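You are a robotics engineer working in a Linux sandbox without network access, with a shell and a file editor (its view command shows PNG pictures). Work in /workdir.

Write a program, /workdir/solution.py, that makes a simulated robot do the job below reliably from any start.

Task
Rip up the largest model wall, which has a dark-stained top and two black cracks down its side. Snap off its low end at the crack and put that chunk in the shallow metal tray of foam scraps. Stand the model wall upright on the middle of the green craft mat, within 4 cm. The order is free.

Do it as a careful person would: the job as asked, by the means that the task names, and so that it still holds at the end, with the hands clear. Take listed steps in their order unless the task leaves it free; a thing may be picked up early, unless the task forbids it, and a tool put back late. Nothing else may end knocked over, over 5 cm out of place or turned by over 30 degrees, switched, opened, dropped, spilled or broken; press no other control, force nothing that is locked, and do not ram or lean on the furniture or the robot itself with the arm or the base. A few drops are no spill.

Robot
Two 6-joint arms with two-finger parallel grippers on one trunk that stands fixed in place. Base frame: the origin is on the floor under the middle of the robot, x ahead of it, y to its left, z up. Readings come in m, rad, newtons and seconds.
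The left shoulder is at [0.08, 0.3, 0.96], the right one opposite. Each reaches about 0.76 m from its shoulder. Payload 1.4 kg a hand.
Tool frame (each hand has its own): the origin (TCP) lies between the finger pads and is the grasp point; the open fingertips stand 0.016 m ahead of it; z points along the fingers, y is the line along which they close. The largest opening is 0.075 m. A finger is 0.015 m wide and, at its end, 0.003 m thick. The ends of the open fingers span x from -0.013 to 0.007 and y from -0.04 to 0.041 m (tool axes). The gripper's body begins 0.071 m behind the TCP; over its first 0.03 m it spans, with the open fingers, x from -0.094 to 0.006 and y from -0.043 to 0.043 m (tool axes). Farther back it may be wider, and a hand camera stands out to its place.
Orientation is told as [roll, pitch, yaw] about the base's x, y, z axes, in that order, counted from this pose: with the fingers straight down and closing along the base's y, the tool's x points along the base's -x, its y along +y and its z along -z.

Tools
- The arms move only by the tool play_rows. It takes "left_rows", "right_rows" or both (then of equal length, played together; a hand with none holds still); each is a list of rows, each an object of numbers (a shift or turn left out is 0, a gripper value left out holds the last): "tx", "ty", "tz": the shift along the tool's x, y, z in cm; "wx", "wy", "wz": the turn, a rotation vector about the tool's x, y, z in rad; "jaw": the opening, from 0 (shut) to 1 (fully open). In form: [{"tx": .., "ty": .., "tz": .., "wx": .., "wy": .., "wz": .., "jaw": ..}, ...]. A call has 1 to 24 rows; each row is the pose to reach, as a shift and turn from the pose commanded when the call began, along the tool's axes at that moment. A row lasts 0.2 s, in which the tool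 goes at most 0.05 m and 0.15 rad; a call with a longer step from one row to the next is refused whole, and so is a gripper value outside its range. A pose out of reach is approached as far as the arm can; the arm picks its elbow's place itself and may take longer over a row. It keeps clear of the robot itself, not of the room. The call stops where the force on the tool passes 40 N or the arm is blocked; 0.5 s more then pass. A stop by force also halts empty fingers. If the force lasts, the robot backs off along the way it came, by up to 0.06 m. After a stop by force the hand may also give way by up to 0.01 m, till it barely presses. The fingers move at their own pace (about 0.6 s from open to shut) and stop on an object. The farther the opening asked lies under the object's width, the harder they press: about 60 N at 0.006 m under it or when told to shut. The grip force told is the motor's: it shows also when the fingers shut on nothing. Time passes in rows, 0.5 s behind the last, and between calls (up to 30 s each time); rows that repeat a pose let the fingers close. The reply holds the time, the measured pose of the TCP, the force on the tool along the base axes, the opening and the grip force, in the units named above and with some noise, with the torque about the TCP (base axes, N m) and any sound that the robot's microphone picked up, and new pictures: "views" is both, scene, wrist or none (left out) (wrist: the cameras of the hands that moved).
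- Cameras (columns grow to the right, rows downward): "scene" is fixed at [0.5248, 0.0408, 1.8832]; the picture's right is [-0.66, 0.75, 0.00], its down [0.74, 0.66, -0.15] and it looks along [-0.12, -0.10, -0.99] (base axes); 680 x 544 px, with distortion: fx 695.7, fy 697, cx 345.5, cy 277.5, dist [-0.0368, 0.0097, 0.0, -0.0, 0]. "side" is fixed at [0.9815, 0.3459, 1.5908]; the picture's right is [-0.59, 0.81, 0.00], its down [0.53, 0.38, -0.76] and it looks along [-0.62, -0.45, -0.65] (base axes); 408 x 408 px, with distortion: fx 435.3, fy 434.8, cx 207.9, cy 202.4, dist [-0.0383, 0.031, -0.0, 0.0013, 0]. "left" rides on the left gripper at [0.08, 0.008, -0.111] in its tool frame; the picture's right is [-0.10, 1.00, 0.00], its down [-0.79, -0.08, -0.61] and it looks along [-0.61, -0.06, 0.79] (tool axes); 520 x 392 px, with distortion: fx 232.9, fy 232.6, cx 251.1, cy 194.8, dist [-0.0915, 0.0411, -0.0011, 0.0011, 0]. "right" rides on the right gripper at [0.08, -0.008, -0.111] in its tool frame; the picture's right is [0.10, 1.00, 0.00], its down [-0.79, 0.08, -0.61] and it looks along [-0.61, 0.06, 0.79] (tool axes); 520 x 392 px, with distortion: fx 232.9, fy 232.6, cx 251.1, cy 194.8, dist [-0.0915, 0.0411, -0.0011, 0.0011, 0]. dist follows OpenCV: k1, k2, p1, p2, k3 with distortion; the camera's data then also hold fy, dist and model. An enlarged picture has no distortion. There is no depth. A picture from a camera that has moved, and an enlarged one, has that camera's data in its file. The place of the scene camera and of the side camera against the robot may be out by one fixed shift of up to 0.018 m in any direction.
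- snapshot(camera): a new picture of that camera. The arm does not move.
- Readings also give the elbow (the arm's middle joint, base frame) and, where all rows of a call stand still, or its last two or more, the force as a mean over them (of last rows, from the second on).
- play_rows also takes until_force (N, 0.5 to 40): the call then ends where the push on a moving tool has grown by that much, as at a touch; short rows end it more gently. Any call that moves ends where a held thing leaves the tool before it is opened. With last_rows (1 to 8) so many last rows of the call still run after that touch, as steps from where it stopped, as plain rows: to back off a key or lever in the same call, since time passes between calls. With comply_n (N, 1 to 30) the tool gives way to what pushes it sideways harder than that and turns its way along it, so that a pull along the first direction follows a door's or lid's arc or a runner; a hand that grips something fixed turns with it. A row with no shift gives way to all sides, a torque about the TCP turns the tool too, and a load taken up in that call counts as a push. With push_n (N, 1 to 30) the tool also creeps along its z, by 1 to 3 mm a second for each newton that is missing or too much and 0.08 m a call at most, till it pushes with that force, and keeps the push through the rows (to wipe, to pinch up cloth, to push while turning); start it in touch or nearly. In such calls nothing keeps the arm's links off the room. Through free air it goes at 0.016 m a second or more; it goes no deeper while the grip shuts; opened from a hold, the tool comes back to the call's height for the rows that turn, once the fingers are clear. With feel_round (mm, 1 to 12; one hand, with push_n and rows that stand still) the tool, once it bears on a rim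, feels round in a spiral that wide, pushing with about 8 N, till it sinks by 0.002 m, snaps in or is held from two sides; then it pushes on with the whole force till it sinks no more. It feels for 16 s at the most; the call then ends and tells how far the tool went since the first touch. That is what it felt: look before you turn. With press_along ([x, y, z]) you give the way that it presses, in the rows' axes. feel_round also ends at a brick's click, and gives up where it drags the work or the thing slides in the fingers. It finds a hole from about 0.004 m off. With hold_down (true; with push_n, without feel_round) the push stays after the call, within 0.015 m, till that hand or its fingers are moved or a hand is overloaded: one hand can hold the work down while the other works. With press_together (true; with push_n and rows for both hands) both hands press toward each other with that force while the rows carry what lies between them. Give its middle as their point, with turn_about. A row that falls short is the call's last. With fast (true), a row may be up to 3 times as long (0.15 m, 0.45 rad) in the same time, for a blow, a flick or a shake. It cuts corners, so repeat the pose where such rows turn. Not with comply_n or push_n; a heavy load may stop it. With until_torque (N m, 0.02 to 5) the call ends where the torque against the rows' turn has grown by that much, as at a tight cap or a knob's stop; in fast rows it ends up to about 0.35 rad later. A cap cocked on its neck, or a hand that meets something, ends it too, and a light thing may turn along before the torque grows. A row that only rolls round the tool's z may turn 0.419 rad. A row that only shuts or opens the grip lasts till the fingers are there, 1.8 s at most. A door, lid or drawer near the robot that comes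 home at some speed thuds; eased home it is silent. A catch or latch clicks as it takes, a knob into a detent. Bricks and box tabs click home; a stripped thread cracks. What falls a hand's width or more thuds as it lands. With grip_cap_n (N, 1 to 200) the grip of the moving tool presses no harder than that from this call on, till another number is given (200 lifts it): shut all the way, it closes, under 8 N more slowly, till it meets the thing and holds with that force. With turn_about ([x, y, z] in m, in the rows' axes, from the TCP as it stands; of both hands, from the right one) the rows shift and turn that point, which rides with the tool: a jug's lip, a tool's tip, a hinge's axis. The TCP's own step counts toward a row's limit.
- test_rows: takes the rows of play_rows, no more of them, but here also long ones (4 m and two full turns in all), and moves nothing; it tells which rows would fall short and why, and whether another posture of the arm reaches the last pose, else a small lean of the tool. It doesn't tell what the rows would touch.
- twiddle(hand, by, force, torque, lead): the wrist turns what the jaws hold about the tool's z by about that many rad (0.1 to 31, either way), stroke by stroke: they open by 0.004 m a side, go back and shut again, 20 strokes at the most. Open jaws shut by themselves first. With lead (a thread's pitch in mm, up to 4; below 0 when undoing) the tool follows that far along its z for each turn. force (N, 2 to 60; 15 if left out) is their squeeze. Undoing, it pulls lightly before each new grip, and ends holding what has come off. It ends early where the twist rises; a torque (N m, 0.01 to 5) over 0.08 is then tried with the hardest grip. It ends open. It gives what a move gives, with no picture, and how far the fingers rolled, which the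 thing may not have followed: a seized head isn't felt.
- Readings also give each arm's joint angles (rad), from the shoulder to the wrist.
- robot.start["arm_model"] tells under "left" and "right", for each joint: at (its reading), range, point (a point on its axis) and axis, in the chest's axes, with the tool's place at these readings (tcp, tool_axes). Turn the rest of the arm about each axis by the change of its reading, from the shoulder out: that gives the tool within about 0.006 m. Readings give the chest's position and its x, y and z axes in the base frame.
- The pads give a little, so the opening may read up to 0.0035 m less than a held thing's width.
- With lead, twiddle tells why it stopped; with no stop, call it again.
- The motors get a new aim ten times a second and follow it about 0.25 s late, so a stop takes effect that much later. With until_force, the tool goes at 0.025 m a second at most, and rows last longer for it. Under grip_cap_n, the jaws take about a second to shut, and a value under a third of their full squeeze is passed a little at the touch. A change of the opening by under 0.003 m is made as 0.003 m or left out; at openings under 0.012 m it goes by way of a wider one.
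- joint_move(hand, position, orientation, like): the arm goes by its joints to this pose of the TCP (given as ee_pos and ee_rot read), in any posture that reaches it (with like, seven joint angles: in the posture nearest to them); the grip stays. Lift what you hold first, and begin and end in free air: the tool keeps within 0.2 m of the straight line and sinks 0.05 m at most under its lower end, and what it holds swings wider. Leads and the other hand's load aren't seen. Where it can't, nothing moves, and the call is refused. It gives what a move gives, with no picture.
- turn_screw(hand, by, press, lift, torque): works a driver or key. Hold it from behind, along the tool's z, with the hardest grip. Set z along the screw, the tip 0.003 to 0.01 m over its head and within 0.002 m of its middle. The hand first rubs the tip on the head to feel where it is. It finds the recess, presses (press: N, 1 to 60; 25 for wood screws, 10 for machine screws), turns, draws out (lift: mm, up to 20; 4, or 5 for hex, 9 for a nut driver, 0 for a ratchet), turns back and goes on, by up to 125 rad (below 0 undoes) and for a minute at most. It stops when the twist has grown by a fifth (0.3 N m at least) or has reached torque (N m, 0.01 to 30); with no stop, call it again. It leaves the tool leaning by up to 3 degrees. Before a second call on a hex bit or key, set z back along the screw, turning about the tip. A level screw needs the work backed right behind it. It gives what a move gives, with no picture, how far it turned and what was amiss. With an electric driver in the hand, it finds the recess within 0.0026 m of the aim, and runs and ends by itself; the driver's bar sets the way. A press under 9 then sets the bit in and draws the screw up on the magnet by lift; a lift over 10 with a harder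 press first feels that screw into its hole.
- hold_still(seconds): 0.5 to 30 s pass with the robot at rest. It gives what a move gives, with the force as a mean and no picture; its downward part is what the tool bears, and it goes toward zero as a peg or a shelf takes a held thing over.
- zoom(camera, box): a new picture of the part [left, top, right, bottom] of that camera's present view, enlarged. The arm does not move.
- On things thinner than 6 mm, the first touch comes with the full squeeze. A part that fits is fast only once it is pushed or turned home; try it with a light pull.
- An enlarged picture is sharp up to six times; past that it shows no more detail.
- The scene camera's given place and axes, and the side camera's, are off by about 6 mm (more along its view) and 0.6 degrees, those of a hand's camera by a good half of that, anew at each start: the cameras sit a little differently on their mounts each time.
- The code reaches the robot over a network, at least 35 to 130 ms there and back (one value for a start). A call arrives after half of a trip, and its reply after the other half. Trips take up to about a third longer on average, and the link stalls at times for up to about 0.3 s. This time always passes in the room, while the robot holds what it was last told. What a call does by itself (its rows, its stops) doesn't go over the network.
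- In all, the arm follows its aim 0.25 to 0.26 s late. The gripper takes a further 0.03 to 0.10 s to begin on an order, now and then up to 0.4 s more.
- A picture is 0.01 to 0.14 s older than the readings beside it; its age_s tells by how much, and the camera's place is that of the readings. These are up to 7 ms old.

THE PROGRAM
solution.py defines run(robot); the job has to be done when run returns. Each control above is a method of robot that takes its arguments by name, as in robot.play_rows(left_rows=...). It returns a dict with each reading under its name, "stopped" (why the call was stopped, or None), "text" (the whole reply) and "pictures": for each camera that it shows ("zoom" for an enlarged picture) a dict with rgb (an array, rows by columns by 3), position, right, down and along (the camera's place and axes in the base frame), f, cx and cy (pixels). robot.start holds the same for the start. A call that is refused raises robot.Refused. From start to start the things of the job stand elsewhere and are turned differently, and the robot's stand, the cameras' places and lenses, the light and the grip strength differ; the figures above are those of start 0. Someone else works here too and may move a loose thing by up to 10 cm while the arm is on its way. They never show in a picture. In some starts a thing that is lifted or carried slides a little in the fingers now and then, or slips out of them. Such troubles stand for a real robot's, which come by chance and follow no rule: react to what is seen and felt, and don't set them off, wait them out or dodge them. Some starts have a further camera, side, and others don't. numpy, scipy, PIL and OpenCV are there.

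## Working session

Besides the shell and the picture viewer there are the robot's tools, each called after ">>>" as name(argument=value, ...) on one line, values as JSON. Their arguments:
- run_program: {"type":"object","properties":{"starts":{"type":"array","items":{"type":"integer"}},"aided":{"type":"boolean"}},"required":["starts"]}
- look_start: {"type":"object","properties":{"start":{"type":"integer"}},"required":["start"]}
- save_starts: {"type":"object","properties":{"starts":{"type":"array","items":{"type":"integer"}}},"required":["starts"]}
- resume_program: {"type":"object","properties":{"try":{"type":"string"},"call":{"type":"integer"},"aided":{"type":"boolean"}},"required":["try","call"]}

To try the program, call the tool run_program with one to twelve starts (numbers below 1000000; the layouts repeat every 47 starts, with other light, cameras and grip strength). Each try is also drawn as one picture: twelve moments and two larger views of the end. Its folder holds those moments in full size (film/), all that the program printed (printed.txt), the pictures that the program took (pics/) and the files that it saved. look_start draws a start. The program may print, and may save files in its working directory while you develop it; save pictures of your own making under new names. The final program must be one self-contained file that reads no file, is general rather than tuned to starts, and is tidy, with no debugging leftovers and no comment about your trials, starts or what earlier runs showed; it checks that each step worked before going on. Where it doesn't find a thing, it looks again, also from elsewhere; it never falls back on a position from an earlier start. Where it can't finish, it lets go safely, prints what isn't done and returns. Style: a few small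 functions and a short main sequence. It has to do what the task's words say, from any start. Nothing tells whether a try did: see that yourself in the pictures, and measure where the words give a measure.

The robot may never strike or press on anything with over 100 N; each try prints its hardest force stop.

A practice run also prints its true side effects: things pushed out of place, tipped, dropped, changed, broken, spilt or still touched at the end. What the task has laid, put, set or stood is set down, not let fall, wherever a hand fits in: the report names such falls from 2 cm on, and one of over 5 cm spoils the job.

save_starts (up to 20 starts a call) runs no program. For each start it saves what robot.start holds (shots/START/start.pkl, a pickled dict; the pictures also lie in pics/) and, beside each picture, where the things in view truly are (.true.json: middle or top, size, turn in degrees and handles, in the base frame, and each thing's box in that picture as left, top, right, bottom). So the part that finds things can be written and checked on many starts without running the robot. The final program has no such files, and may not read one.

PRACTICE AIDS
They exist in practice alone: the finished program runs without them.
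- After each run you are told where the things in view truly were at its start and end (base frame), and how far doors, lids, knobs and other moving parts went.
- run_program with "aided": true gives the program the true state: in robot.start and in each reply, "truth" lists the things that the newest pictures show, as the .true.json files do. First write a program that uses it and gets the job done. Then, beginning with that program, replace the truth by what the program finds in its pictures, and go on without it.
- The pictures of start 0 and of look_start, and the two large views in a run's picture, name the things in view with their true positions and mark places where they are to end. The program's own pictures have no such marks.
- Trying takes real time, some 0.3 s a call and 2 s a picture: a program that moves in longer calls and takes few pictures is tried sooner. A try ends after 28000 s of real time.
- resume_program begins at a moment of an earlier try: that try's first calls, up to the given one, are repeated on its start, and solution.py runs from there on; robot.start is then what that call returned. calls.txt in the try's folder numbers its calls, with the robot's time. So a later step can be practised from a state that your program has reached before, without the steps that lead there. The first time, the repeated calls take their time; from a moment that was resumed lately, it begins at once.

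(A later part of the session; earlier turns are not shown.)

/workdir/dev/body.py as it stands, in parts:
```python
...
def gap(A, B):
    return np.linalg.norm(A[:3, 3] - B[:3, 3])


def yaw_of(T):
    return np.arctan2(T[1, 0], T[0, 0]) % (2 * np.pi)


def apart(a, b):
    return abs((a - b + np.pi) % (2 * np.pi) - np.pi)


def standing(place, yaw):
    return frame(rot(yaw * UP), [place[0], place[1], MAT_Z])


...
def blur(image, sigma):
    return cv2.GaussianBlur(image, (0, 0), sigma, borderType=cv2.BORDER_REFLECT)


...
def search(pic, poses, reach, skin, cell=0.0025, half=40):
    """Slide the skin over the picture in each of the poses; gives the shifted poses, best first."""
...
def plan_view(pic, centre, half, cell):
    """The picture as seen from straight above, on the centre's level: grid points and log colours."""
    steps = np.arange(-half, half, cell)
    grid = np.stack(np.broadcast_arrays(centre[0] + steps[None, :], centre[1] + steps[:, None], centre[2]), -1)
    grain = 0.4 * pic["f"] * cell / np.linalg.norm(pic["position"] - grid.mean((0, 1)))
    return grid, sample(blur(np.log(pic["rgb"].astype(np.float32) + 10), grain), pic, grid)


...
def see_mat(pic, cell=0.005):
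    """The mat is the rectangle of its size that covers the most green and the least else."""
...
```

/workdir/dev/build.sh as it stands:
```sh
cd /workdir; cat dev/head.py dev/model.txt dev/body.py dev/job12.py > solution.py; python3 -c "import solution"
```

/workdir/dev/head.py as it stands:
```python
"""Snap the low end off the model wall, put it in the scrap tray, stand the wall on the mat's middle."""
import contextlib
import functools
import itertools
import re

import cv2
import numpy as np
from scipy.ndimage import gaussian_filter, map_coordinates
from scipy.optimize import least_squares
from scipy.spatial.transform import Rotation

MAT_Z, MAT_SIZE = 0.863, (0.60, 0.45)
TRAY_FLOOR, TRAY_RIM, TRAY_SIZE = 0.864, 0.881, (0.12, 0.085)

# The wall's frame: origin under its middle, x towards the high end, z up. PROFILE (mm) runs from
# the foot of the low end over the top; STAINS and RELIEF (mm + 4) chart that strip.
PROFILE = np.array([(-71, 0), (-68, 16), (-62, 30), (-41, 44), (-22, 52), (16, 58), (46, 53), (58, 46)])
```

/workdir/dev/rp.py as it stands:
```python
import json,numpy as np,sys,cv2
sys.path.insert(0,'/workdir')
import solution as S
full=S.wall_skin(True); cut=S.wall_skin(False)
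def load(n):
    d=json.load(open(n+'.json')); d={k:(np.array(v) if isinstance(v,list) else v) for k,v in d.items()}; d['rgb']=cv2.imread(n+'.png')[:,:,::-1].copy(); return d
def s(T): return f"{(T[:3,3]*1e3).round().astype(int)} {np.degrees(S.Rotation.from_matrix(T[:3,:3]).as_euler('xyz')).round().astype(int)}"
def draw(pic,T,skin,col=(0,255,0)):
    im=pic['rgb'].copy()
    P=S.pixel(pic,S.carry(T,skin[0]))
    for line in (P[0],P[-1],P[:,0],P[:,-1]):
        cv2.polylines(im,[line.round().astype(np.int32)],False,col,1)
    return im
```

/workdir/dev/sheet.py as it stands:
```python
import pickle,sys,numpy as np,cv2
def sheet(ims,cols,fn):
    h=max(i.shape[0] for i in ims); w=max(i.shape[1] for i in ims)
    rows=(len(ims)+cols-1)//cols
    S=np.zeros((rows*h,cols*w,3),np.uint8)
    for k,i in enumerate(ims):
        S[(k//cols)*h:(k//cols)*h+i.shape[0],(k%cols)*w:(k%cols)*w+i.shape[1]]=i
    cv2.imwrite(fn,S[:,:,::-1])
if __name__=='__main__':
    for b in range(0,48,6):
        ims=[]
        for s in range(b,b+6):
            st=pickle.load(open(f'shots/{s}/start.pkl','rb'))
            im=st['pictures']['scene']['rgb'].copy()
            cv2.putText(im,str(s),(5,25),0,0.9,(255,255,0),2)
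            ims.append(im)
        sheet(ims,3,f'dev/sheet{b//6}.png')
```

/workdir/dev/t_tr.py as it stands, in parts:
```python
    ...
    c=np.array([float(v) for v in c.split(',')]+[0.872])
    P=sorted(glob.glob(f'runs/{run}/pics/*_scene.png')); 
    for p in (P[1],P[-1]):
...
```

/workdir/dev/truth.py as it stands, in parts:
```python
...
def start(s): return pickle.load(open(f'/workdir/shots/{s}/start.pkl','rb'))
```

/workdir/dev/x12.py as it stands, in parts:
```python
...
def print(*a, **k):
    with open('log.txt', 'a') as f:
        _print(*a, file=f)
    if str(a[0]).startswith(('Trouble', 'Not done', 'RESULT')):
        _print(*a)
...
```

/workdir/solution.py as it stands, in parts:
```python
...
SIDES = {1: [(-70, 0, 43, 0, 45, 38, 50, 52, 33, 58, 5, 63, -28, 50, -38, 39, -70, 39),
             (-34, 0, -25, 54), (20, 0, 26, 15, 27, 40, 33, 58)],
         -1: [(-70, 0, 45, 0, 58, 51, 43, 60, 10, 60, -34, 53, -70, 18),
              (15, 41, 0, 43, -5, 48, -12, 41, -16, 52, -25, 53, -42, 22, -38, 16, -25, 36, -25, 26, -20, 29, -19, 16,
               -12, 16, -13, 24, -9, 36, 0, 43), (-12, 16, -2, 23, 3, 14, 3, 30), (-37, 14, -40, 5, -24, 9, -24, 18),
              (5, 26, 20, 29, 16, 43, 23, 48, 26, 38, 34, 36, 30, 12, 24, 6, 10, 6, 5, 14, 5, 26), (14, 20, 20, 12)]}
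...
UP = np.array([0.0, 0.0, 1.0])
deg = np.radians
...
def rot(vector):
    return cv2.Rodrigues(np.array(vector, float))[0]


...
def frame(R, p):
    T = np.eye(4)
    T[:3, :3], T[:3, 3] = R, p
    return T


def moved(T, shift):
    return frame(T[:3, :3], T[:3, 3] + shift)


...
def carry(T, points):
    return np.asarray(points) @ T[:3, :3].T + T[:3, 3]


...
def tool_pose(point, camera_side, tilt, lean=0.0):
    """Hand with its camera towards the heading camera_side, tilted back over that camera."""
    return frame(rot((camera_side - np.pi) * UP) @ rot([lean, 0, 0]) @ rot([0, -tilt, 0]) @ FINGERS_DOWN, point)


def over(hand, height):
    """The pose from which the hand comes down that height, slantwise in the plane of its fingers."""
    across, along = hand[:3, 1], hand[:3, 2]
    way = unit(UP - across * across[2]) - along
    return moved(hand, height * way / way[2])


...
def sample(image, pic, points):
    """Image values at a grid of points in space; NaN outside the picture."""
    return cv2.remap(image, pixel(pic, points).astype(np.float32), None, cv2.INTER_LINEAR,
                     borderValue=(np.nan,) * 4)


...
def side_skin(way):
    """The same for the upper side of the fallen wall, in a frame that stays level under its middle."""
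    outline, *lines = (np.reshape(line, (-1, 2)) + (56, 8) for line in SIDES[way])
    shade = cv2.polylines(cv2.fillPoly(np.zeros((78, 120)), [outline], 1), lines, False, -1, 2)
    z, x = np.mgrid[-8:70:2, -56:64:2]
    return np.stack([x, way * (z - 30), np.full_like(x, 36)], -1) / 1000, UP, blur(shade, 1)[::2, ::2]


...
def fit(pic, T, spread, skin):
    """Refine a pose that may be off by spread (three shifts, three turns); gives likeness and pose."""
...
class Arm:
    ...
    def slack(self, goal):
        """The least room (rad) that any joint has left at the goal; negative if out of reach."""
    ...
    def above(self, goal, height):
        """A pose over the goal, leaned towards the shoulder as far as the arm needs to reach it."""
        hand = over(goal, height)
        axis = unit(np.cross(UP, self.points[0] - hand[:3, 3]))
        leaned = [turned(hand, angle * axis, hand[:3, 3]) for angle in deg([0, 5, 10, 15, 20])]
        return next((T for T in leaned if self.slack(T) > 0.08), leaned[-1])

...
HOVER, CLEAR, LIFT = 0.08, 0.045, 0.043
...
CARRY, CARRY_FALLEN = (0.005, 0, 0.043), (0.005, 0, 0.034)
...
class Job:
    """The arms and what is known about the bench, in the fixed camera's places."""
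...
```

View /workdir/dev/tmp.png

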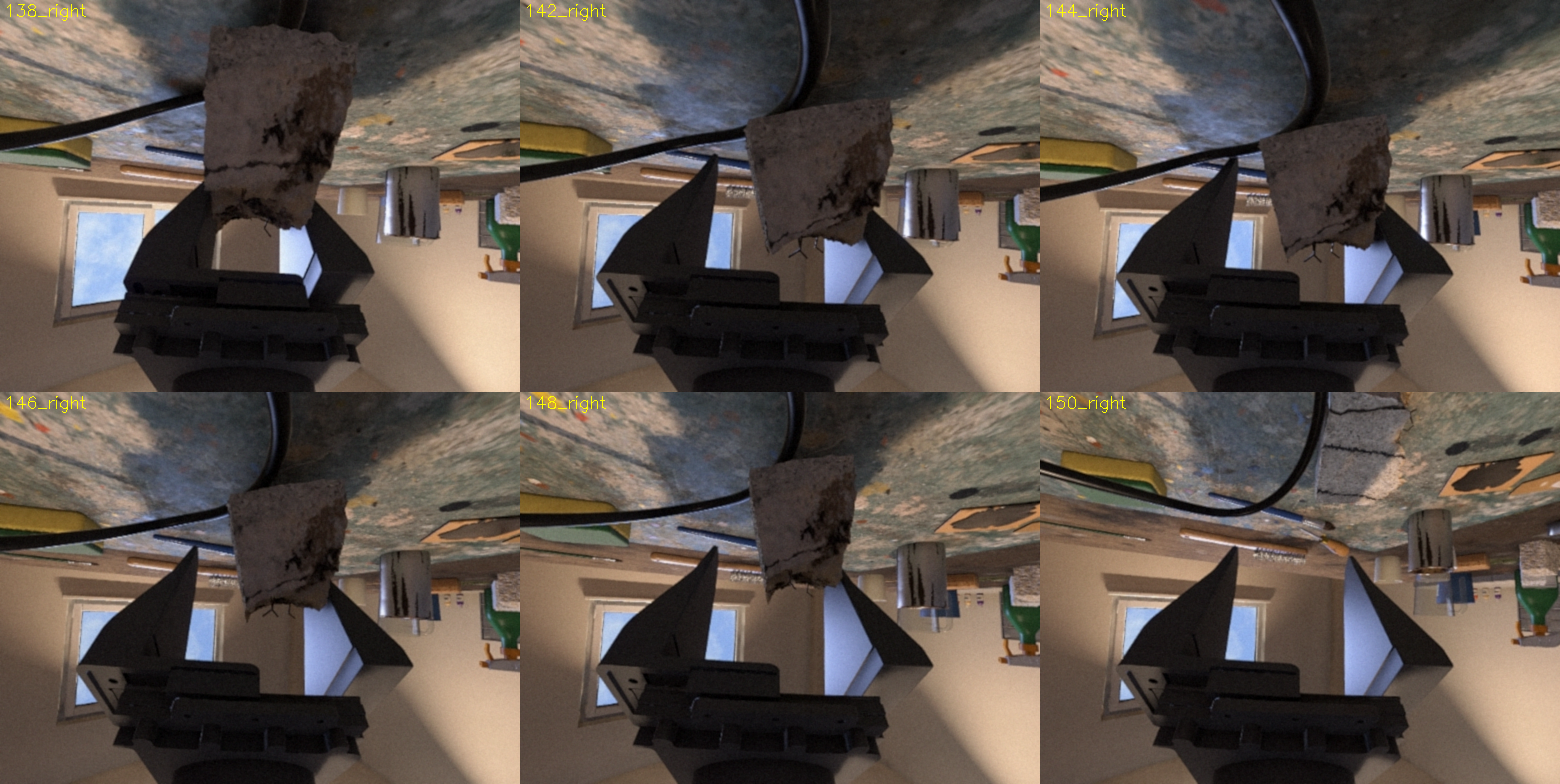

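```bash
cd /workdir
sh dev/build.sh; cat > dev/t_dryer.py <<'E'
import sys; sys.path.insert(0,'/workdir/dev')
from rp import *
from sheet import sheet
import glob,pickle
out=[];n=0;rec=[]
for d in sorted(glob.glob('runs/06[2-9]*')+glob.glob('runs/07[0-7]*')):
    f=sorted(glob.glob(d+'/pics/*_scene.png'))
    if len(f)<5: continue
    n+=1
    a,b=load(f[1][:-4]),load(f[-1][:-4])
    mat=S.see_mat(a)[1][:3,3]; rec.append((d,mat))
    V=[S.plan_view(p,mat+[0,0,.005],0.3,0.002)[1] for p in (a,b)]
    pur=[np.nan_to_num((v[...,0]+v[...,2])/2-v[...,1])>0.3 for v in V]
    for p in pur: p[150:]=0
    ch=(pur[0]^pur[1]).sum()/max(1,pur[0].sum())
    if ch>0.3:
        im=np.clip(np.exp(np.nan_to_num(V[1]))*1.3-10,0,255).astype(np.uint8)[::-1].copy(); cv2.circle(im,(150,150),20,(255,255,0),1)
        cv2.putText(im,d[5:],(4,16),0,0.5,(255,255,0),1); out.append(im)
print(n,len(out)); sheet(out[:15],5,'dev/tmp.png'); pickle.dump(rec,open('dev/mats.pkl','wb'))
E
python3 dev/t_dryer.py
```

```text
83 8
```

View /workdir/dev/tmp.png

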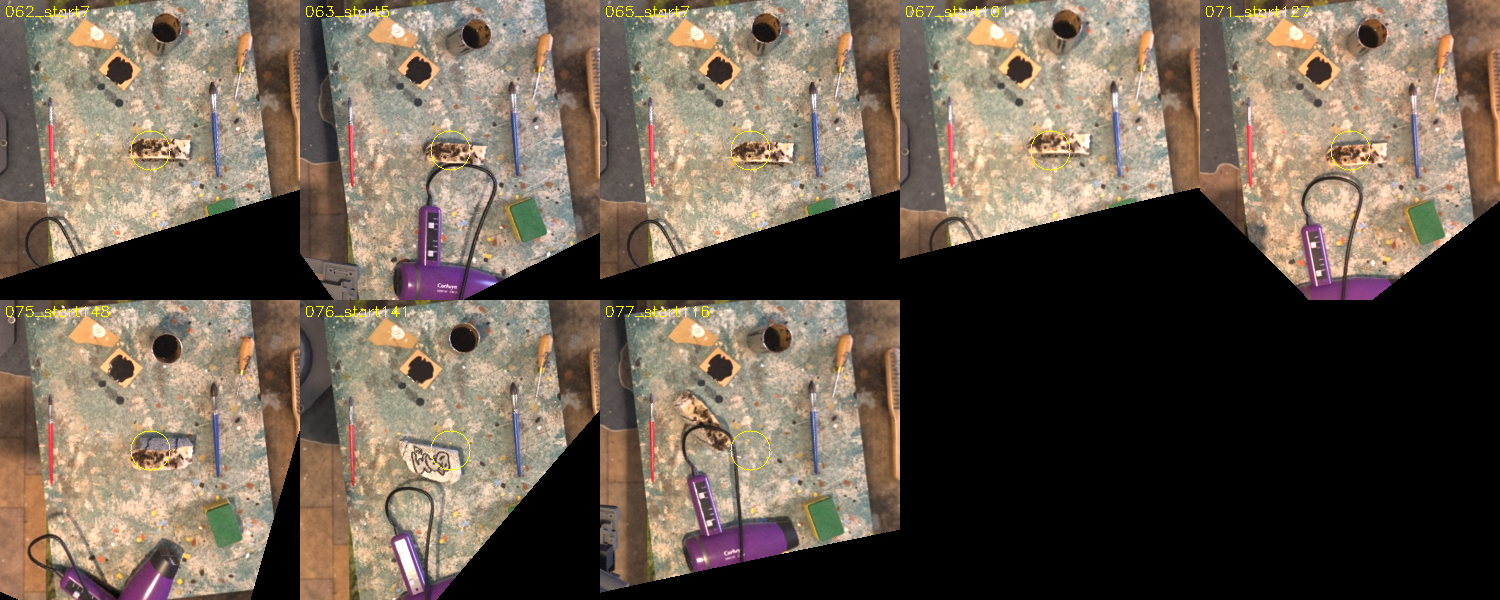

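```bash
cd /workdir && cat > dev/t_a.py <<'E'
import sys; sys.path.insert(0,'/workdir/dev')
from rp import *
from solution import *
import pickle,types
job=Job(types.SimpleNamespace(start=pickle.load(open('shots/0/start.pkl','rb')))); L=job.left
g=tool_pose(CARRY,np.pi,deg(55))
for p,y in (((524,-170,888),-8),((524,-170,888),-6),((513,-172,891),-6)):
    T=frame(rot(deg(y)*UP),np.array(p)/1e3)@g
    print([round(L.slack(x),2) for x in (T,moved(T,.043*UP),moved(T,.07*UP),L.above(T,CLEAR),over(T,CLEAR))])
import json
for n in ('012','018','021'):
    pass
E
python3 dev/t_a.py; grep -n "left eye" -A0 runs/077_start144/log.txt | head -3; sed -n 10,24p runs/077_start144/calls.txt | tr '\n' ';'
cat > dev/t_side2.py <<'E'
import sys; sys.path.insert(0,'/workdir/dev')
from rp import *
from sheet import sheet
import pickle
C=[('075_start144/pics/183_scene',1,(515,-201,863,-89)),('075_start144/pics/184_side',1,(504,-200,863,-89)),('071_start136/pics/177_scene',1,(435,-89,863,-110)),('071_start136/pics/178_side',1,(432,-93,863,-110)),
('071_start126/pics/163_scene',1,(495,-116,862,128)),('076_start144/pics/041_scene',1,(434,-193,863,64)),('076_start144/pics/044_right',1,(451,-185,860,63)),('076_start144/pics/046_right',1,(450,-182,859,62)),
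('076_start144/pics/144_scene',-1,(452,-184,863,-112)),('076_start144/pics/146_right',-1,(465,-184,868,-112)),('076_start144/pics/149_right',-1,(462,-183,867,-113)),('076_start144/pics/196_scene',-1,(547,-203,863,92)),
('076_start144/pics/198_right',-1,(558,-204,870,93)),('076_start144/pics/200_right',-1,(557,-202,868,93)),('076_start141/pics/042_scene',-1,(568,-274,863,-10)),('076_start141/pics/045_right',-1,(569,-270,861,-10))]
res=[];ims=[]
for n,w,p in C:
    pic=load('runs/'+n); T=S.frame(S.rot(np.radians(p[3])*S.UP),np.array(p[:3])/1e3)
    for _ in range(2): sc,T=S.fit(pic,T,S.ON_MAT if 'right' not in n else S.FIRST_LOOK,S.side_skin(w))
    res.append((n,w,T)); print(n,'%.2f'%sc,s(T))
    z,x=np.mgrid[72:-12:-.4,-76:72:.4]
    im=S.sample(pic['rgb'].astype(np.float32),pic,S.carry(T,np.stack([x,w*(z-30),0*x+36],-1)/1e3))
    im=np.nan_to_num(im); im=np.clip(im*170/np.percentile(im[60:150,80:280],70),0,255).astype(np.uint8)
    for l in S.SIDES[w][:1]:
        q=np.reshape(l,(-1,2)); cv2.polylines(im,[np.int32(np.c_[q[:,0]+76,72-q[:,1]]/.4)],False,(0,255,255),1)
    ims.append(im)
sheet(ims,4,'dev/tmp.png'); pickle.dump(res,open('dev/side.pkl','wb'))
E
python3 dev/t_side2.py
```

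```text
[-1.0, -1.0, -1.0, np.float64(0.22), -1.0]
[-1.0, -1.0, -1.0, np.float64(0.11), -1.0]
[-1.0, -1.0, -1.0, np.float64(0.18), -1.0]
5:  left eye 0.85 [ 508 -170  889] [-1 -4 -6]
--
9:  left eye 0.89 [ 513 -172  891] [-1 -4 -6]
10 19.7 s play_rows;11 19.7 s snapshot;12 24.0 s play_rows;13 24.1 s snapshot;14 27.0 s play_rows;15 27.0 s snapshot;16 29.4 s play_rows;17 30.6 s play_rows;18 31.6 s play_rows;19 32.4 s play_rows;20 33.1 s play_rows;21 33.9 s play_rows;22 34.6 s play_rows;23 35.4 s play_rows;24 36.2 s play_rows;075_start144/pics/183_scene 0.78 [ 515 -201  863] [  0   1 -89]
075_start144/pics/184_side 0.68 [ 505 -200  863] [  1   1 -90]
071_start136/pics/177_scene 0.74 [435 -89 863] [  -1    0 -110]
071_start136/pics/178_side 0.71 [432 -93 863] [  -1    1 -110]
071_start126/pics/163_scene 0.68 [ 495 -117  861] [  2  -1 128]
076_start144/pics/041_scene 0.63 [ 434 -192  863] [ 0 -1 64]
076_start144/pics/044_right 0.71 [ 455 -184  860] [-6 -2 63]
076_start144/pics/046_right 0.67 [ 455 -179  858] [-7 -4 62]
076_start144/pics/144_scene 0.63 [ 452 -184  864] [   1    0 -112]
076_start144/pics/146_right 0.73 [ 469 -182  869] [   5    1 -112]
076_start144/pics/149_right 0.71 [ 466 -181  868] [   4    1 -113]
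076_start144/pics/196_scene 0.77 [ 547 -203  864] [-3  1 92]
076_start144/pics/198_right 0.67 [ 562 -202  870] [-4  2 93]
076_start144/pics/200_right 0.63 [ 560 -199  869] [-4  1 93]
076_start141/pics/042_scene 0.77 [ 568 -274  864] [ -1   0 -10]
076_start141/pics/045_right 0.55 [ 572 -271  860] [  1   0 -10]
```

View /workdir/dev/tmp.png

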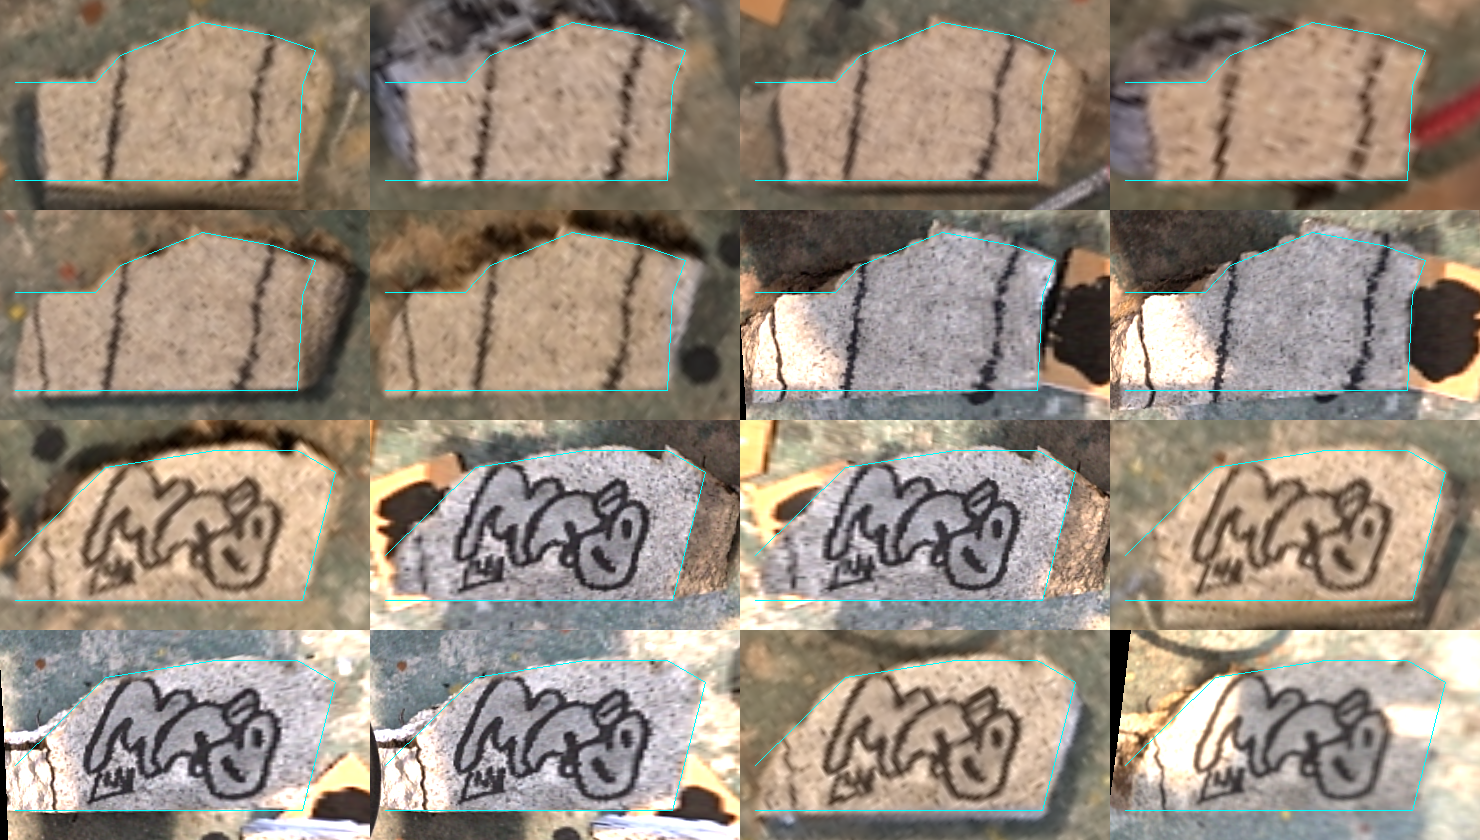

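```bash
cd /workdir && cat > dev/t_side3.py <<'E'
import os; os.environ['OMP_NUM_THREADS']='1'
import sys; sys.path.insert(0,'/workdir/dev')
from rp import *
import pickle,multiprocessing as mp
res=pickle.load(open('dev/side.pkl','rb'))
def skin(way,out,edge):
    outline, *lines = (np.reshape(line, (-1, 2)) + (56, 8) for line in S.SIDES[way])
    face=cv2.fillPoly(np.zeros((78, 120)), [outline], 1)
    shade = cv2.polylines(out+(1-out)*face, lines, False, -1, 2)
    z, x = np.mgrid[-8:70:2, -56:64:2]
    w=np.minimum(1,S.blur(face,edge)*2)[::2,::2,None] if edge else face[::2,::2,None]
    return np.stack([x, way * (z - 30), 0 * x + 36], -1) / 1000, S.UP*w, S.blur(shade, 1)[::2, ::2]
def false(n,sk,T0=None):
    pic=load('runs/'+n); near=S.see_mat(pic)[1][:3,3]+[-0.05,0.08,0]
    poses=[S.standing(near,y) for y in np.radians(np.arange(0,360,6))]
    F=[S.fit(pic,T,S.ON_MAT,sk) for T in S.search(pic,poses,0.3,sk)[:5]]
    good=lambda T: T0 is not None and S.gap(T,T0)<0.008 and S.apart(S.yaw_of(T),S.yaw_of(T0))<0.15
    return max([a for a,T in F if not good(T)]+[0]), any(good(T) for a,T in F)
def one(v):
    sc=[S.fit(load('runs/'+n),T,S.ON_MAT if 'right' not in n else S.NEXT_LOOK,skin(w,*v))[0] for n,w,T in res]
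    f=[false(n,skin(w,*v),T) for n,w,T in res if 'scene' in n]
    g={w:[false(n,skin(w,*v))[0] for n in [n for n,u,T in res if 'scene' in n and u!=w]+['075_start151/pics/039_scene','075_start147/pics/006_scene','075_start143/pics/006_scene']] for w in (1,-1)}
    r=lambda a:' '.join('%2d'%(100*x) for x in a)
    return f'{v} true {r(sc[:8])} | {r(sc[8:])}\n    wrong {r([a for a,b in f])} found {sum(b for a,b in f)}/{len(f)}  absent {r(g[1])} | {r(g[-1])}'
with mp.Pool(2) as P: print(*P.map(one,[(0,2),(0.5,2),(0.5,4),(0.3,3),(0.7,3),(1,0)],1),sep='\n')
E
time python3 dev/t_side3.py
```

```text
(0, 2) true 85 82 85 80 80 85 80 77 | 71 76 76 76 77 76 77 69
    wrong 66 60 56 56 30 31 30 found 6/7  absent 57 57 54 61 58 59 | 30 32 33 31 31 32 34
(0.5, 2) true 85 82 83 76 74 86 78 76 | 69 75 76 76 76 76 76 70
    wrong 67 62 58 58 31 32 30 found 7/7  absent 58 58 58 63 61 58 | 31 33 35 36 31 34 34
(0.5, 4) true 83 80 78 74 71 81 75 74 | 65 74 75 76 74 73 75 67
    wrong 65 59 54 56 31 32 30 found 6/7  absent 55 56 55 62 56 55 | 30 33 34 31 31 33 34
(0.3, 3) true 85 82 83 78 76 84 78 76 | 69 75 76 77 76 75 77 69
    wrong 66 60 55 55 30 31 30 found 6/7  absent 57 56 55 61 58 60 | 30 32 34 31 30 32 34
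(0.7, 3) true 83 79 78 72 67 83 74 73 | 66 73 75 75 75 74 74 68
    wrong 66 57 58 57 31 32 30 found 7/7  absent 57 57 59 62 57 58 | 30 33 35 37 32 34 34
(1, 0) true 85 82 84 76 77 87 79 76 | 72 75 77 76 77 77 77 71
    wrong 67 60 61 60 29 31 32 found 7/7  absent 60 60 61 64 62 61 | 31 34 36 33 32 35 34
real	1m57.579s
user	3m46.763s
sys	0m0.917s
```

```bash
cd /workdir && cat dev/job12.py
```

```text
# ---------------------------------------------------------------- the job

HOVER, CLEAR, LIFT = 0.08, 0.045, 0.043
# From the mat's middle: where both hands can work on the wall, and where it is to end.
SPOT, SPOT_YAW, MIDDLE = np.array([-0.142, 0.10, 0]), deg(273), np.array([0.005, -0.004, 0])
# How far a pose of the wall may be off (three shifts, three turns).
ON_MAT = (0.01, 0.01, 0.0005, 0.01, 0.01, 0.15)
FIRST_LOOK = (0.015, 0.015, 0.015, 0.05, 0.05, 0.1)
NEXT_LOOK = (0.002, 0.002, 0.002, 0.02, 0.02, 0.03)
# Tin, cord, dryer, bottles, small wall and cup: x and y from the mat's middle, radius, height.
CLUTTER = np.array([(0.016, 0.219, 0.03, 0.077), (-0.03, -0.09, 0.06, 0.03), (-0.072, -0.165, 0.025, 0.05),
                    (-0.03, -0.27, 0.08, 0.075), (-0.16, 0.535, 0.05, 0.1), (-0.04, 0.53, 0.05, 0.06),
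                    (0.09, 0.41, 0.04, 0.08)])
# The hand's camera, its wrist and the corners of its body: place in the tool frame, radius.
HAND_PARTS = np.array([(0.08, 0, -0.111, 0.022), (-0.044, 0, -0.18, 0.045),
                       *itertools.product((0.006, -0.094), (0.043, -0.043), [-0.071], [0.005])])
# Grasps in the wall's frame: points to carry it by, the hand that holds it down, the hand before its low end.
CARRY, CARRY_FALLEN = (0.005, 0, 0.043), (0.005, 0, 0.034)
HOLD = tool_pose([-0.02, 0, 0.031], 0, deg(45))
PINCH = tool_pose([-0.097, 0, 0.022], np.pi, deg(45))
# The wall squares itself to fingers that close on it a little askew or leaning, and drops flat as they open.
ASKEW, LEANS = deg([0, 10, -10, 18, -18]), deg([0, 7, -7, 14, -14, 22, -22])
def show(tag, T):  # DEBUG
    print(tag, (T[:3, 3] * 1e3).round().astype(int), np.degrees(Rotation.from_matrix(T[:3, :3]).as_euler('xyz')).round().astype(int))  # DEBUG


class Job:
    """The arms and what is known about the bench, in the fixed camera's places."""

    def __init__(self, robot):
        self.robot, self.readings = robot, dict(robot.start, loose=False)
        self.arms = self.right, self.left = Arm(robot, "right", self.readings), Arm(robot, "left", self.readings)
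        self.mat = self.tray = self.wall = self.chunk = None
        self.snapped = self.has_chunk = False
        self.fallen = 0  # if the wall lies on its side: the way along its y in which its top points
        self.album = []  # pictures in which the chunk lies nowhere, each with the wall's pose
        self.ways_tried = []  # ways to take the wall that have not moved it yet

    @property
    def skin(self):
        return side_skin(self.fallen) if self.fallen else wall_skin(whole=not self.snapped)

    @property
    def likeness(self):
        """How well a picture has to agree with the skin."""
        return 0.6 if self.fallen else 0.7

    def keep(self, pic):
        if self.has_chunk or not self.readings["loose"]:
            self.album.append((pic, self.wall))


def views(job):
    """Pictures of the bench from one place after another, with the arms out of the way."""
    free = [job.right] if job.has_chunk else job.arms
    for arm in free:
        arm.park()
    for camera in ("scene", "side"):
        if camera in job.robot.start["pictures"]:
            yield job.robot.snapshot(camera=camera)["pictures"][camera]
    for arm, y in zip(free, (-0.12, 0.12)):
        arm.go(tool_pose([0.38, y, 1.03], np.pi, deg(25)), step=0.04)
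        pic = arm.look()
        arm.park()
        yield pic


def find(job, name, see, enough):
    """The pose of a thing, and the first view that shows it well enough."""
    for pic in views(job):
        score, pose = see(pic)
        show(f'{name} {score:.2f}', pose)  # DEBUG
        if score > enough:
            return pose, pic
    raise Mishap(f"the {name} is not in sight")


def find_mat(job):
    job.mat = find(job, "mat", see_mat, 0.25)[0][:3, 3]


def find_wall(job):
    def see(pic):
        poses = [standing(job.mat + [-0.05, 0.08, 0], yaw) for yaw in deg(np.arange(0, 360, 6))]
        for job.fallen in (0, 1, -1):
            score, wall = best(fit(pic, T, ON_MAT, job.skin) for T in search(pic, poses, 0.3, job.skin)[:5])
            print('   fallen', job.fallen, '%.2f' % score)  # DEBUG
            if score > job.likeness:
                return 1, wall
        return 0, wall

    job.wall, pic = find(job, "wall", see, 0)
    job.keep(pic)
    return job.wall


def find_tray(job):
    near = np.r_[job.mat[:2] + [-0.05, 0.39], TRAY_RIM]
    job.tray, pic = find(job, "tray", lambda pic: see_tray(pic, near, 0.2, deg(np.arange(0, 180, 4))), 0.68)
    job.keep(pic)
    return job.tray


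def find_chunk(job, reach):
    """The loose chunk's pose, within reach of where it left the fingers."""
    def see(pic):
        at_start = [(old, job.album[0][1]) for old in job.robot.start["pictures"].values()]
        earlier = [old for old in job.album + at_start if np.allclose(old[0]["position"], pic["position"])]
        if not earlier:
            return 0, np.eye(4)
        return see_newcomer((pic, job.wall), earlier, np.r_[job.chunk[:2, 3], MAT_Z + 0.012], reach)

    job.chunk, _ = find(job, "chunk", see, 0.22)
    return job.chunk


def eye_wall(job, arm, wall, first=False):
    """The wall's pose as this arm's camera sees it."""
    pic, guesses, spreads = arm.look(), [wall], [NEXT_LOOK]
    if first:
        spreads.append(FIRST_LOOK)
        turns = [wall @ frame(rot(angle * UP), 0) for angle in (0, -0.1, 0.1)]
        shifts = [along * wall[:3, 0] + up * UP for along in (0, -0.03, 0.03) for up in (0, -0.018, 0.018)]
        guesses = [search(pic, [moved(T, shift) for T in turns], 0.05, job.skin)[0] for shift in shifts]
    fits = (fit(pic, T, spread, job.skin) for T in guesses for spread in spreads)
    score, wall = max(fits, key=lambda found: found[0] + 1.5 * found[1][2, 2])  # upright poses are the likelier
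    show(f'  {arm.side} eye {score:.2f}', wall)  # DEBUG
    check(score > job.likeness - (0 if first else 0.12), "the wall is not where it was")
    return wall


def eye_tray(arm, tray):
    """The tray's pose as this arm's camera sees it."""
    pic, yaws = arm.look(), yaw_of(tray) + deg(np.arange(-9, 10, 3))
    score, tray = best(see_tray(pic, tray[:3, 3] + dz * UP, 0.04, yaws) for dz in np.arange(-0.021, 0.022, 0.003))
    show(f'  tray eye {score:.2f}', tray)  # DEBUG
    check(score > 0.48, "the tray is not where it was")
    return tray


def holds(job, arm):
    """Whether the fingers are shut on something as thick as the wall, or as wide as it is when fallen."""
    return 0.052 < arm.opening < 0.067 if job.fallen else 0.0325 < arm.opening < 0.041


def approach(job, arm, wall, grasp):
    """Hover over the wall that the fixed camera saw; gives its pose as this arm sees it."""
    arm.go(*(arm.above(moved(wall @ grasp, arm.offset), height) for height in (HOVER + 0.03, HOVER)), step=0.04)
    return eye_wall(job, arm, moved(wall, arm.offset), first=True)


def sight_grasp(job, arm, wall, grasp):
    """The hand's pose at the grasp; also learns how this arm's places differ from the fixed camera's."""
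    def hand_at(T):
        return frame(rot(yaw_of(T) * UP) @ grasp[:3, :3], carry(T, grasp[:3, 3]))

    seen = approach(job, arm, wall, grasp)
    if gap(seen, moved(wall, arm.offset)) > 0.02:
        check(gap(find_wall(job), wall) < 0.005, "the wall has been moved")
        arm.offset = seen[:3, 3] - wall[:3, 3]
        seen = approach(job, arm, wall, grasp)
    hover, camera_rise = arm.aim, grasp[2, :3] @ HAND_PARTS[0, :3]
    arm.go(arm.above(hand_at(seen), max(CLEAR, 0.072 - camera_rise)))
    try:
        seen = eye_wall(job, arm, seen)
    except Mishap:  # the near view may be too flat to tell
        arm.go(hover)
        seen = eye_wall(job, arm, seen)
    arm.offset = seen[:3, 3] - wall[:3, 3]
    return hand_at(seen)


def grip_wall(job, arm, hand):
    """Come down round the wall and close on it, lightly first so that it squares itself."""
    arm.go(arm.above(hand, CLEAR))
    arm.settle(hand, 0.004)
    arm.grip(0, LIGHT)
    arm.grip(0)
    print("   gripped", arm.opening)  # DEBUG
    check(holds(job, arm), "the fingers missed the wall")


def can(job, arm, hand, margin=0.15):
    """Whether the arm reaches this pose, and can lift from it, with its hand clear of the bench and what is on it."""
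    parts = carry(hand, HAND_PARTS[:, :3]) - job.mat
    beside = np.linalg.norm(parts[:, None, :2] - CLUTTER[:, :2], axis=-1) - CLUTTER[:, 2]
    room = np.minimum(np.maximum(beside, parts[:, 2:] - CLUTTER[:, 3]), parts[:, 2:]) - HAND_PARTS[:, 3:]
    hand = moved(hand, arm.offset)
    return room.min() > 0.01 and arm.slack(hand) > margin and arm.slack(moved(hand, LIFT * UP)) > margin - 0.1


def ends_near(wall, goal):
    """Poses in which to leave the wall at the goal or turned further towards it, each with its cost."""
    amiss = apart(yaw_of(wall), yaw_of(goal)) - deg(10) if gap(wall, goal) < 0.025 else np.pi
    return [(min(6 * abs(miss), 2 + abs(miss)) + 4 * abs(lean), standing(goal[:3, 3], yaw_of(goal) + miss), lean)
            for miss in deg(np.arange(-180, 180, 10)) for lean in LEANS[:5] if abs(miss) <= max(amiss, 0)]


def ends_rolled(job):
    """The same for the fallen wall: rolled back past its balance, its foot towards the robot; else brought nearer."""
    rolled = turned(np.eye(4), [job.fallen * deg(72), 0, 0], np.array([0, -job.fallen * 0.03, 0]))
    return [(cost + abs(turn) + 4 * x, standing(job.mat + [x, 0.05, 0], turn - job.fallen * np.pi / 2) @ T, 0)
            for cost, T in ((0, rolled), (3, np.eye(4))) for x in (-0.08, -0.02, 0.03)
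            for turn in deg(np.arange(-60, 61, 15))]


def plan_move(job, wall, ends):
    """The arm, its grasp on the wall and the hand's last pose that leave the wall at the cheapest of these ends."""
    takes = sorted((4 * np.hypot(yaw, 3 * lean), yaw, lean) for yaw in ASKEW for lean in LEANS)
    ends, point, options = sorted(ends, key=lambda end: end[0]), CARRY_FALLEN if job.fallen else CARRY, []

    def cheapest(arm, hands):
        return next(((cost, hand) for cost, hand in hands if can(job, arm, hand)), None)

    for way in itertools.product(job.arms, (0, np.pi), deg([15, 30, 45, 55])):
        arm, side, tilt = way
        take = cheapest(arm, ((cost, wall @ tool_pose(point, side + yaw, tilt, lean)) for cost, yaw, lean in takes))
        put = take and cheapest(arm, ((cost, T @ tool_pose(point, side, tilt, lean)) for cost, T, lean in ends))
        if put:
            strain = 0.1 * abs(tilt - deg(35)) + 0.2 * max(0, 0.5 - arm.slack(moved(put[1], arm.offset)))
            cost = take[0] + put[0] + strain + (arm is job.left) + job.ways_tried.count(way) // 2
            options.append((-cost, way, np.linalg.inv(wall) @ take[1], put[1]))
    check(options, "the wall is out of reach")
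    _, way, grasp, put = best(options)
    job.ways_tried.append(way)
    print('plan', way[0].side, np.degrees(way[1:]).round().astype(int), '%.2f' % _, 'take lean %.0f askew %.0f put lean %.0f heading %.0f' % tuple(np.degrees([np.arcsin(grasp[2, 1]), np.arcsin(grasp[0, 1]), np.arcsin(put[2, 1]), yaw_of(put)])))  # DEBUG
    return way[0], grasp, put


def carry_wall(job, arm, put):
    """Up, across and down; the hand turns on the half of the way that is nearer to the robot."""
    far = arm.aim if arm.aim[0, 3] > put[0, 3] else put
    halfway = frame(far[:3, :3], (arm.aim[:3, 3] + put[:3, 3]) / 2)
    arm.go(*(moved(T, LIFT * UP) for T in (arm.aim, halfway, put)), step=0.015, turn=0.1)
    print('   carried', ((arm.pose - put)[:3, 3] * 1e3).round())  # DEBUG
    arm.settle(moved(put, 0.038 * UP), 0.006)
    check(holds(job, arm), "the wall slipped out of the fingers")
    arm.touch_down(LIGHT)  # in a light grip the wall settles flat instead of bearing on its low end
    arm.grip(0.9)


def stand_wall(job, goal, leeway):
    """Pick and place the wall until it is seen standing at the goal."""
    for _ in range(6):
        wall = find_wall(job)
        if not job.fallen and gap(wall, goal) < 0.02 and apart(yaw_of(wall), yaw_of(goal)) < leeway:
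            return
        arm, grasp, put = plan_move(job, wall, ends_rolled(job) if job.fallen else ends_near(wall, goal))
        take = sight_grasp(job, arm, wall, grasp)
        if can(job, arm, wall @ grasp, 0.03) and can(job, arm, put, 0.03):  # now that the arm's offset is known
            grip_wall(job, arm, take)
            carry_wall(job, arm, moved(put, arm.offset))
            job.ways_tried.clear()
    raise Mishap("the wall does not come to stand in its place")


def pinch_low_end(job, wall):
    """Creep up to the low end until the closing fingers catch its edge, and pinch it a step farther in."""
    arm, seen = job.left, approach(job, job.left, wall, PINCH)

    def catches(step):
        arm.grip(0.9)
        arm.go(moved(arm.aim, step * seen[:3, 0] + 0.5 * (pinch - arm.pose)[2, 3] * UP))
        arm.grip(0.39)
        print('  probe %.1f %.1f %.1f:' % tuple(1e3 * (np.linalg.inv(seen) @ arm.pose)[:3, 3]), arm.opening)  # DEBUG
        return holds(job, arm)

    for height in (0.055, 0.03, 0.015):
        arm.settle(over(arm.leaned(seen @ PINCH, seen[:3, 0]), height), 0.003)
        seen = eye_wall(job, arm, seen)
    pinch = arm.leaned(seen @ PINCH, seen[:3, 0])
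    arm.settle(pinch, 0.003)
    arm.offset = seen[:3, 3] - wall[:3, 3]
    check(not all(catches(step) for step in (0, -0.008, -0.005, -0.005)), "the fingers don't clear the low end")
    check(any(catches(0.0025) for _ in range(16)) and catches(0.003), "the fingers missed the low end")
    arm.grip(0)
    return -seen[:3, 0]


def snap(job, outward):
    """Hold the wall down, lift the pinched end ever harder until it gives, and draw it away."""
    left, right = job.left, job.right
    pinch, hold, span, height = left.aim, right.aim, gap(left.pose, right.pose), left.pose[2, 3]
    loads = [{left: left.loaded(force * (UP + 0.4 * outward), -0.02 * outward),
              right: right.loaded(-1.25 * force * UP, 0.02 * outward)} for force in range(5, 30, 2)]
    for load in loads:
        if job.readings["loose"] or left.pose[2, 3] > height + 0.025:
            break
        play_together(load, 3)
    print('  lifted', 3 + 2 * [l is load for l in loads].index(True), 'rise %.0f' % (1e3 * (left.pose[2, 3] - height)))  # DEBUG
    play_together({left: moved(pinch, 0.04 * outward + 0.015 * UP), right: hold}, 10)
    print('  drawn %.0f' % (1e3 * (gap(left.pose, right.pose) - span)), left.opening)  # DEBUG
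    check(gap(left.pose, right.pose) > span + 0.02 and holds(job, left), "the low end did not come away")
    job.snapped = job.has_chunk = job.readings["loose"] = True


def snap_off_end(job):
    """Bring the wall to where both hands reach it, hold it with the right and snap its low end off with the left."""
    find_mat(job)
    if job.snapped:
        return
    for arm in job.arms:
        arm.look()  # a further view of its fingertips
    stand_wall(job, standing(job.mat + SPOT, SPOT_YAW), deg(12))
    with contextlib.suppress(Mishap):
        find_tray(job)  # while no arm hides it
    squaring = turned(HOLD, (SPOT_YAW - yaw_of(job.wall)) * UP, HOLD[:3, 3])
    grip_wall(job, job.right, sight_grasp(job, job.right, job.wall, squaring))
    snap(job, pinch_low_end(job, standing(job.wall[:3, 3], SPOT_YAW)))
    job.right.grip(0.9)


def hand_for(job, thing, height, ahead, tilts):
    """A pose of the left hand at a thing, closing as nearly across it as the arm and the clutter allow."""
    ways = sorted(itertools.product(deg(np.arange(130, 271, 10)), deg(tilts)),
                  key=lambda way: abs(np.sin(way[0] - yaw_of(thing))) + way[1])
    hands = (tool_pose(np.r_[thing[:2, 3], height] + rot(side * UP) @ [ahead, 0, 0], side, tilt) for side, tilt in ways)
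    hand = next((hand for hand in hands if can(job, job.left, hand)), None)
    check(hand is not None, "the left hand can't get there")
    show('hand', hand)  # DEBUG
    return hand


def in_tray(chunk, tray):
    return (np.abs(carry(np.linalg.inv(tray), chunk[:3, 3])[:2]) < np.array(TRAY_SIZE) / 2 + 0.004).all()


def pick_up(job, chunk):
    """Take the chunk from where it lies, with the fingertips right down on the bench."""
    arm = job.left
    hand = moved(hand_for(job, chunk, MAT_Z + 0.016, 0.006, [15, 25, 35, 45]), arm.offset)
    arm.go(arm.above(hand, HOVER + 0.03), over(hand, CLEAR), step=0.04)
    arm.settle(moved(hand, 0.02 * UP), 0.004)
    arm.touch_down()
    arm.grip(0)
    print('  picked', arm.opening)  # DEBUG
    check(arm.laden and arm.opening < 0.05, "the fingers missed the chunk")
    job.has_chunk = True


def lay_in_tray(job):
    """Carry the chunk low over the bench and set it down in the tray; gives the tray's pose."""
    arm, height, lift = job.left, TRAY_FLOOR + 0.024, 0.04
    waiting = moved(tool_pose(np.r_[job.mat[:2] + [-0.15, 0.24], height + lift], np.pi, deg(45)), arm.offset)
    arm.go(moved(arm.aim, (waiting[2, 3] - arm.aim[2, 3]) * UP), waiting, step=0.015, turn=0.1)
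    with contextlib.suppress(Mishap):  # if this arm hides the tray, its own camera checks the last sighting
        find_tray(job)
    tray = job.tray
    check(tray is not None, "the tray is not in sight")
    hand = hand_for(job, tray, height, 0.018, [25, 35, 45])
    arm.go(moved(hand, arm.offset + lift * UP), step=0.015, turn=0.1)
    hand = moved(hand, eye_tray(arm, moved(tray, arm.offset))[:3, 3] - tray[:3, 3])
    arm.go(moved(hand, 0.027 * UP))
    arm.settle(moved(hand, 0.016 * UP), 0.003)
    check(arm.laden, "the chunk slipped out of the fingers")
    arm.touch_down()
    arm.grip(min(1, arm.opening / 0.075 + 0.15))
    job.has_chunk, job.chunk = False, tray
    return tray


def put_chunk_in_tray(job):
    """Lay the chunk in the tray; one that has dropped is fetched once the wall is out of the way."""
    check(job.snapped, "the low end is still on the wall")
    if not job.has_chunk:
        stand_on_middle(job)
        if in_tray(find_chunk(job, 0.35), find_tray(job)):
            return
        pick_up(job, job.chunk)
    tray = lay_in_tray(job)
    check(in_tray(find_chunk(job, 0.15), tray), "the chunk is not in the tray")


def stand_on_middle(job):
    check(job.mat is not None, "the mat has not been found")
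    stand_wall(job, standing(job.mat + MIDDLE, np.pi), np.pi)


def let_go(job, keep_chunk):
    """Set down whatever the hands hold and take them away."""
    if job.has_chunk or not job.snapped:
        job.chunk = (job.left if job.left.opening < 0.05 else job.right).pose
    job.snapped = job.snapped or job.readings["loose"]
    job.has_chunk = job.has_chunk and keep_chunk and job.left.laden
    arms = [job.right] if job.has_chunk else [job.left, job.right]
    for arm in arms:
        with contextlib.suppress(Mishap, job.robot.Refused):
            if arm.laden:
                arm.touch_down(LIGHT)
        with contextlib.suppress(Mishap, job.robot.Refused):
            arm.grip(0.8 if arm.opening < 0.06 else 1)
    for arm in arms:
        with contextlib.suppress(Mishap, job.robot.Refused):
            arm.park()


def attempt(job, step, wording):
    """Do a step, starting it afresh after a mishap."""
    for tries_left in (4, 3, 2, 1, 0):
        try:
            return step(job)
        except (Mishap, job.robot.Refused) as trouble:
            print(f"Trouble: {trouble}")
            let_go(job, keep_chunk=tries_left > 2)
    print(f"Not done: {wording}")


def run(robot):
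    job = Job(robot)
    attempt(job, snap_off_end, "snapping the low end off the wall")
    attempt(job, put_chunk_in_tray, "putting the chunk in the tray")
    attempt(job, stand_on_middle, "standing the wall on the middle of the mat")
```

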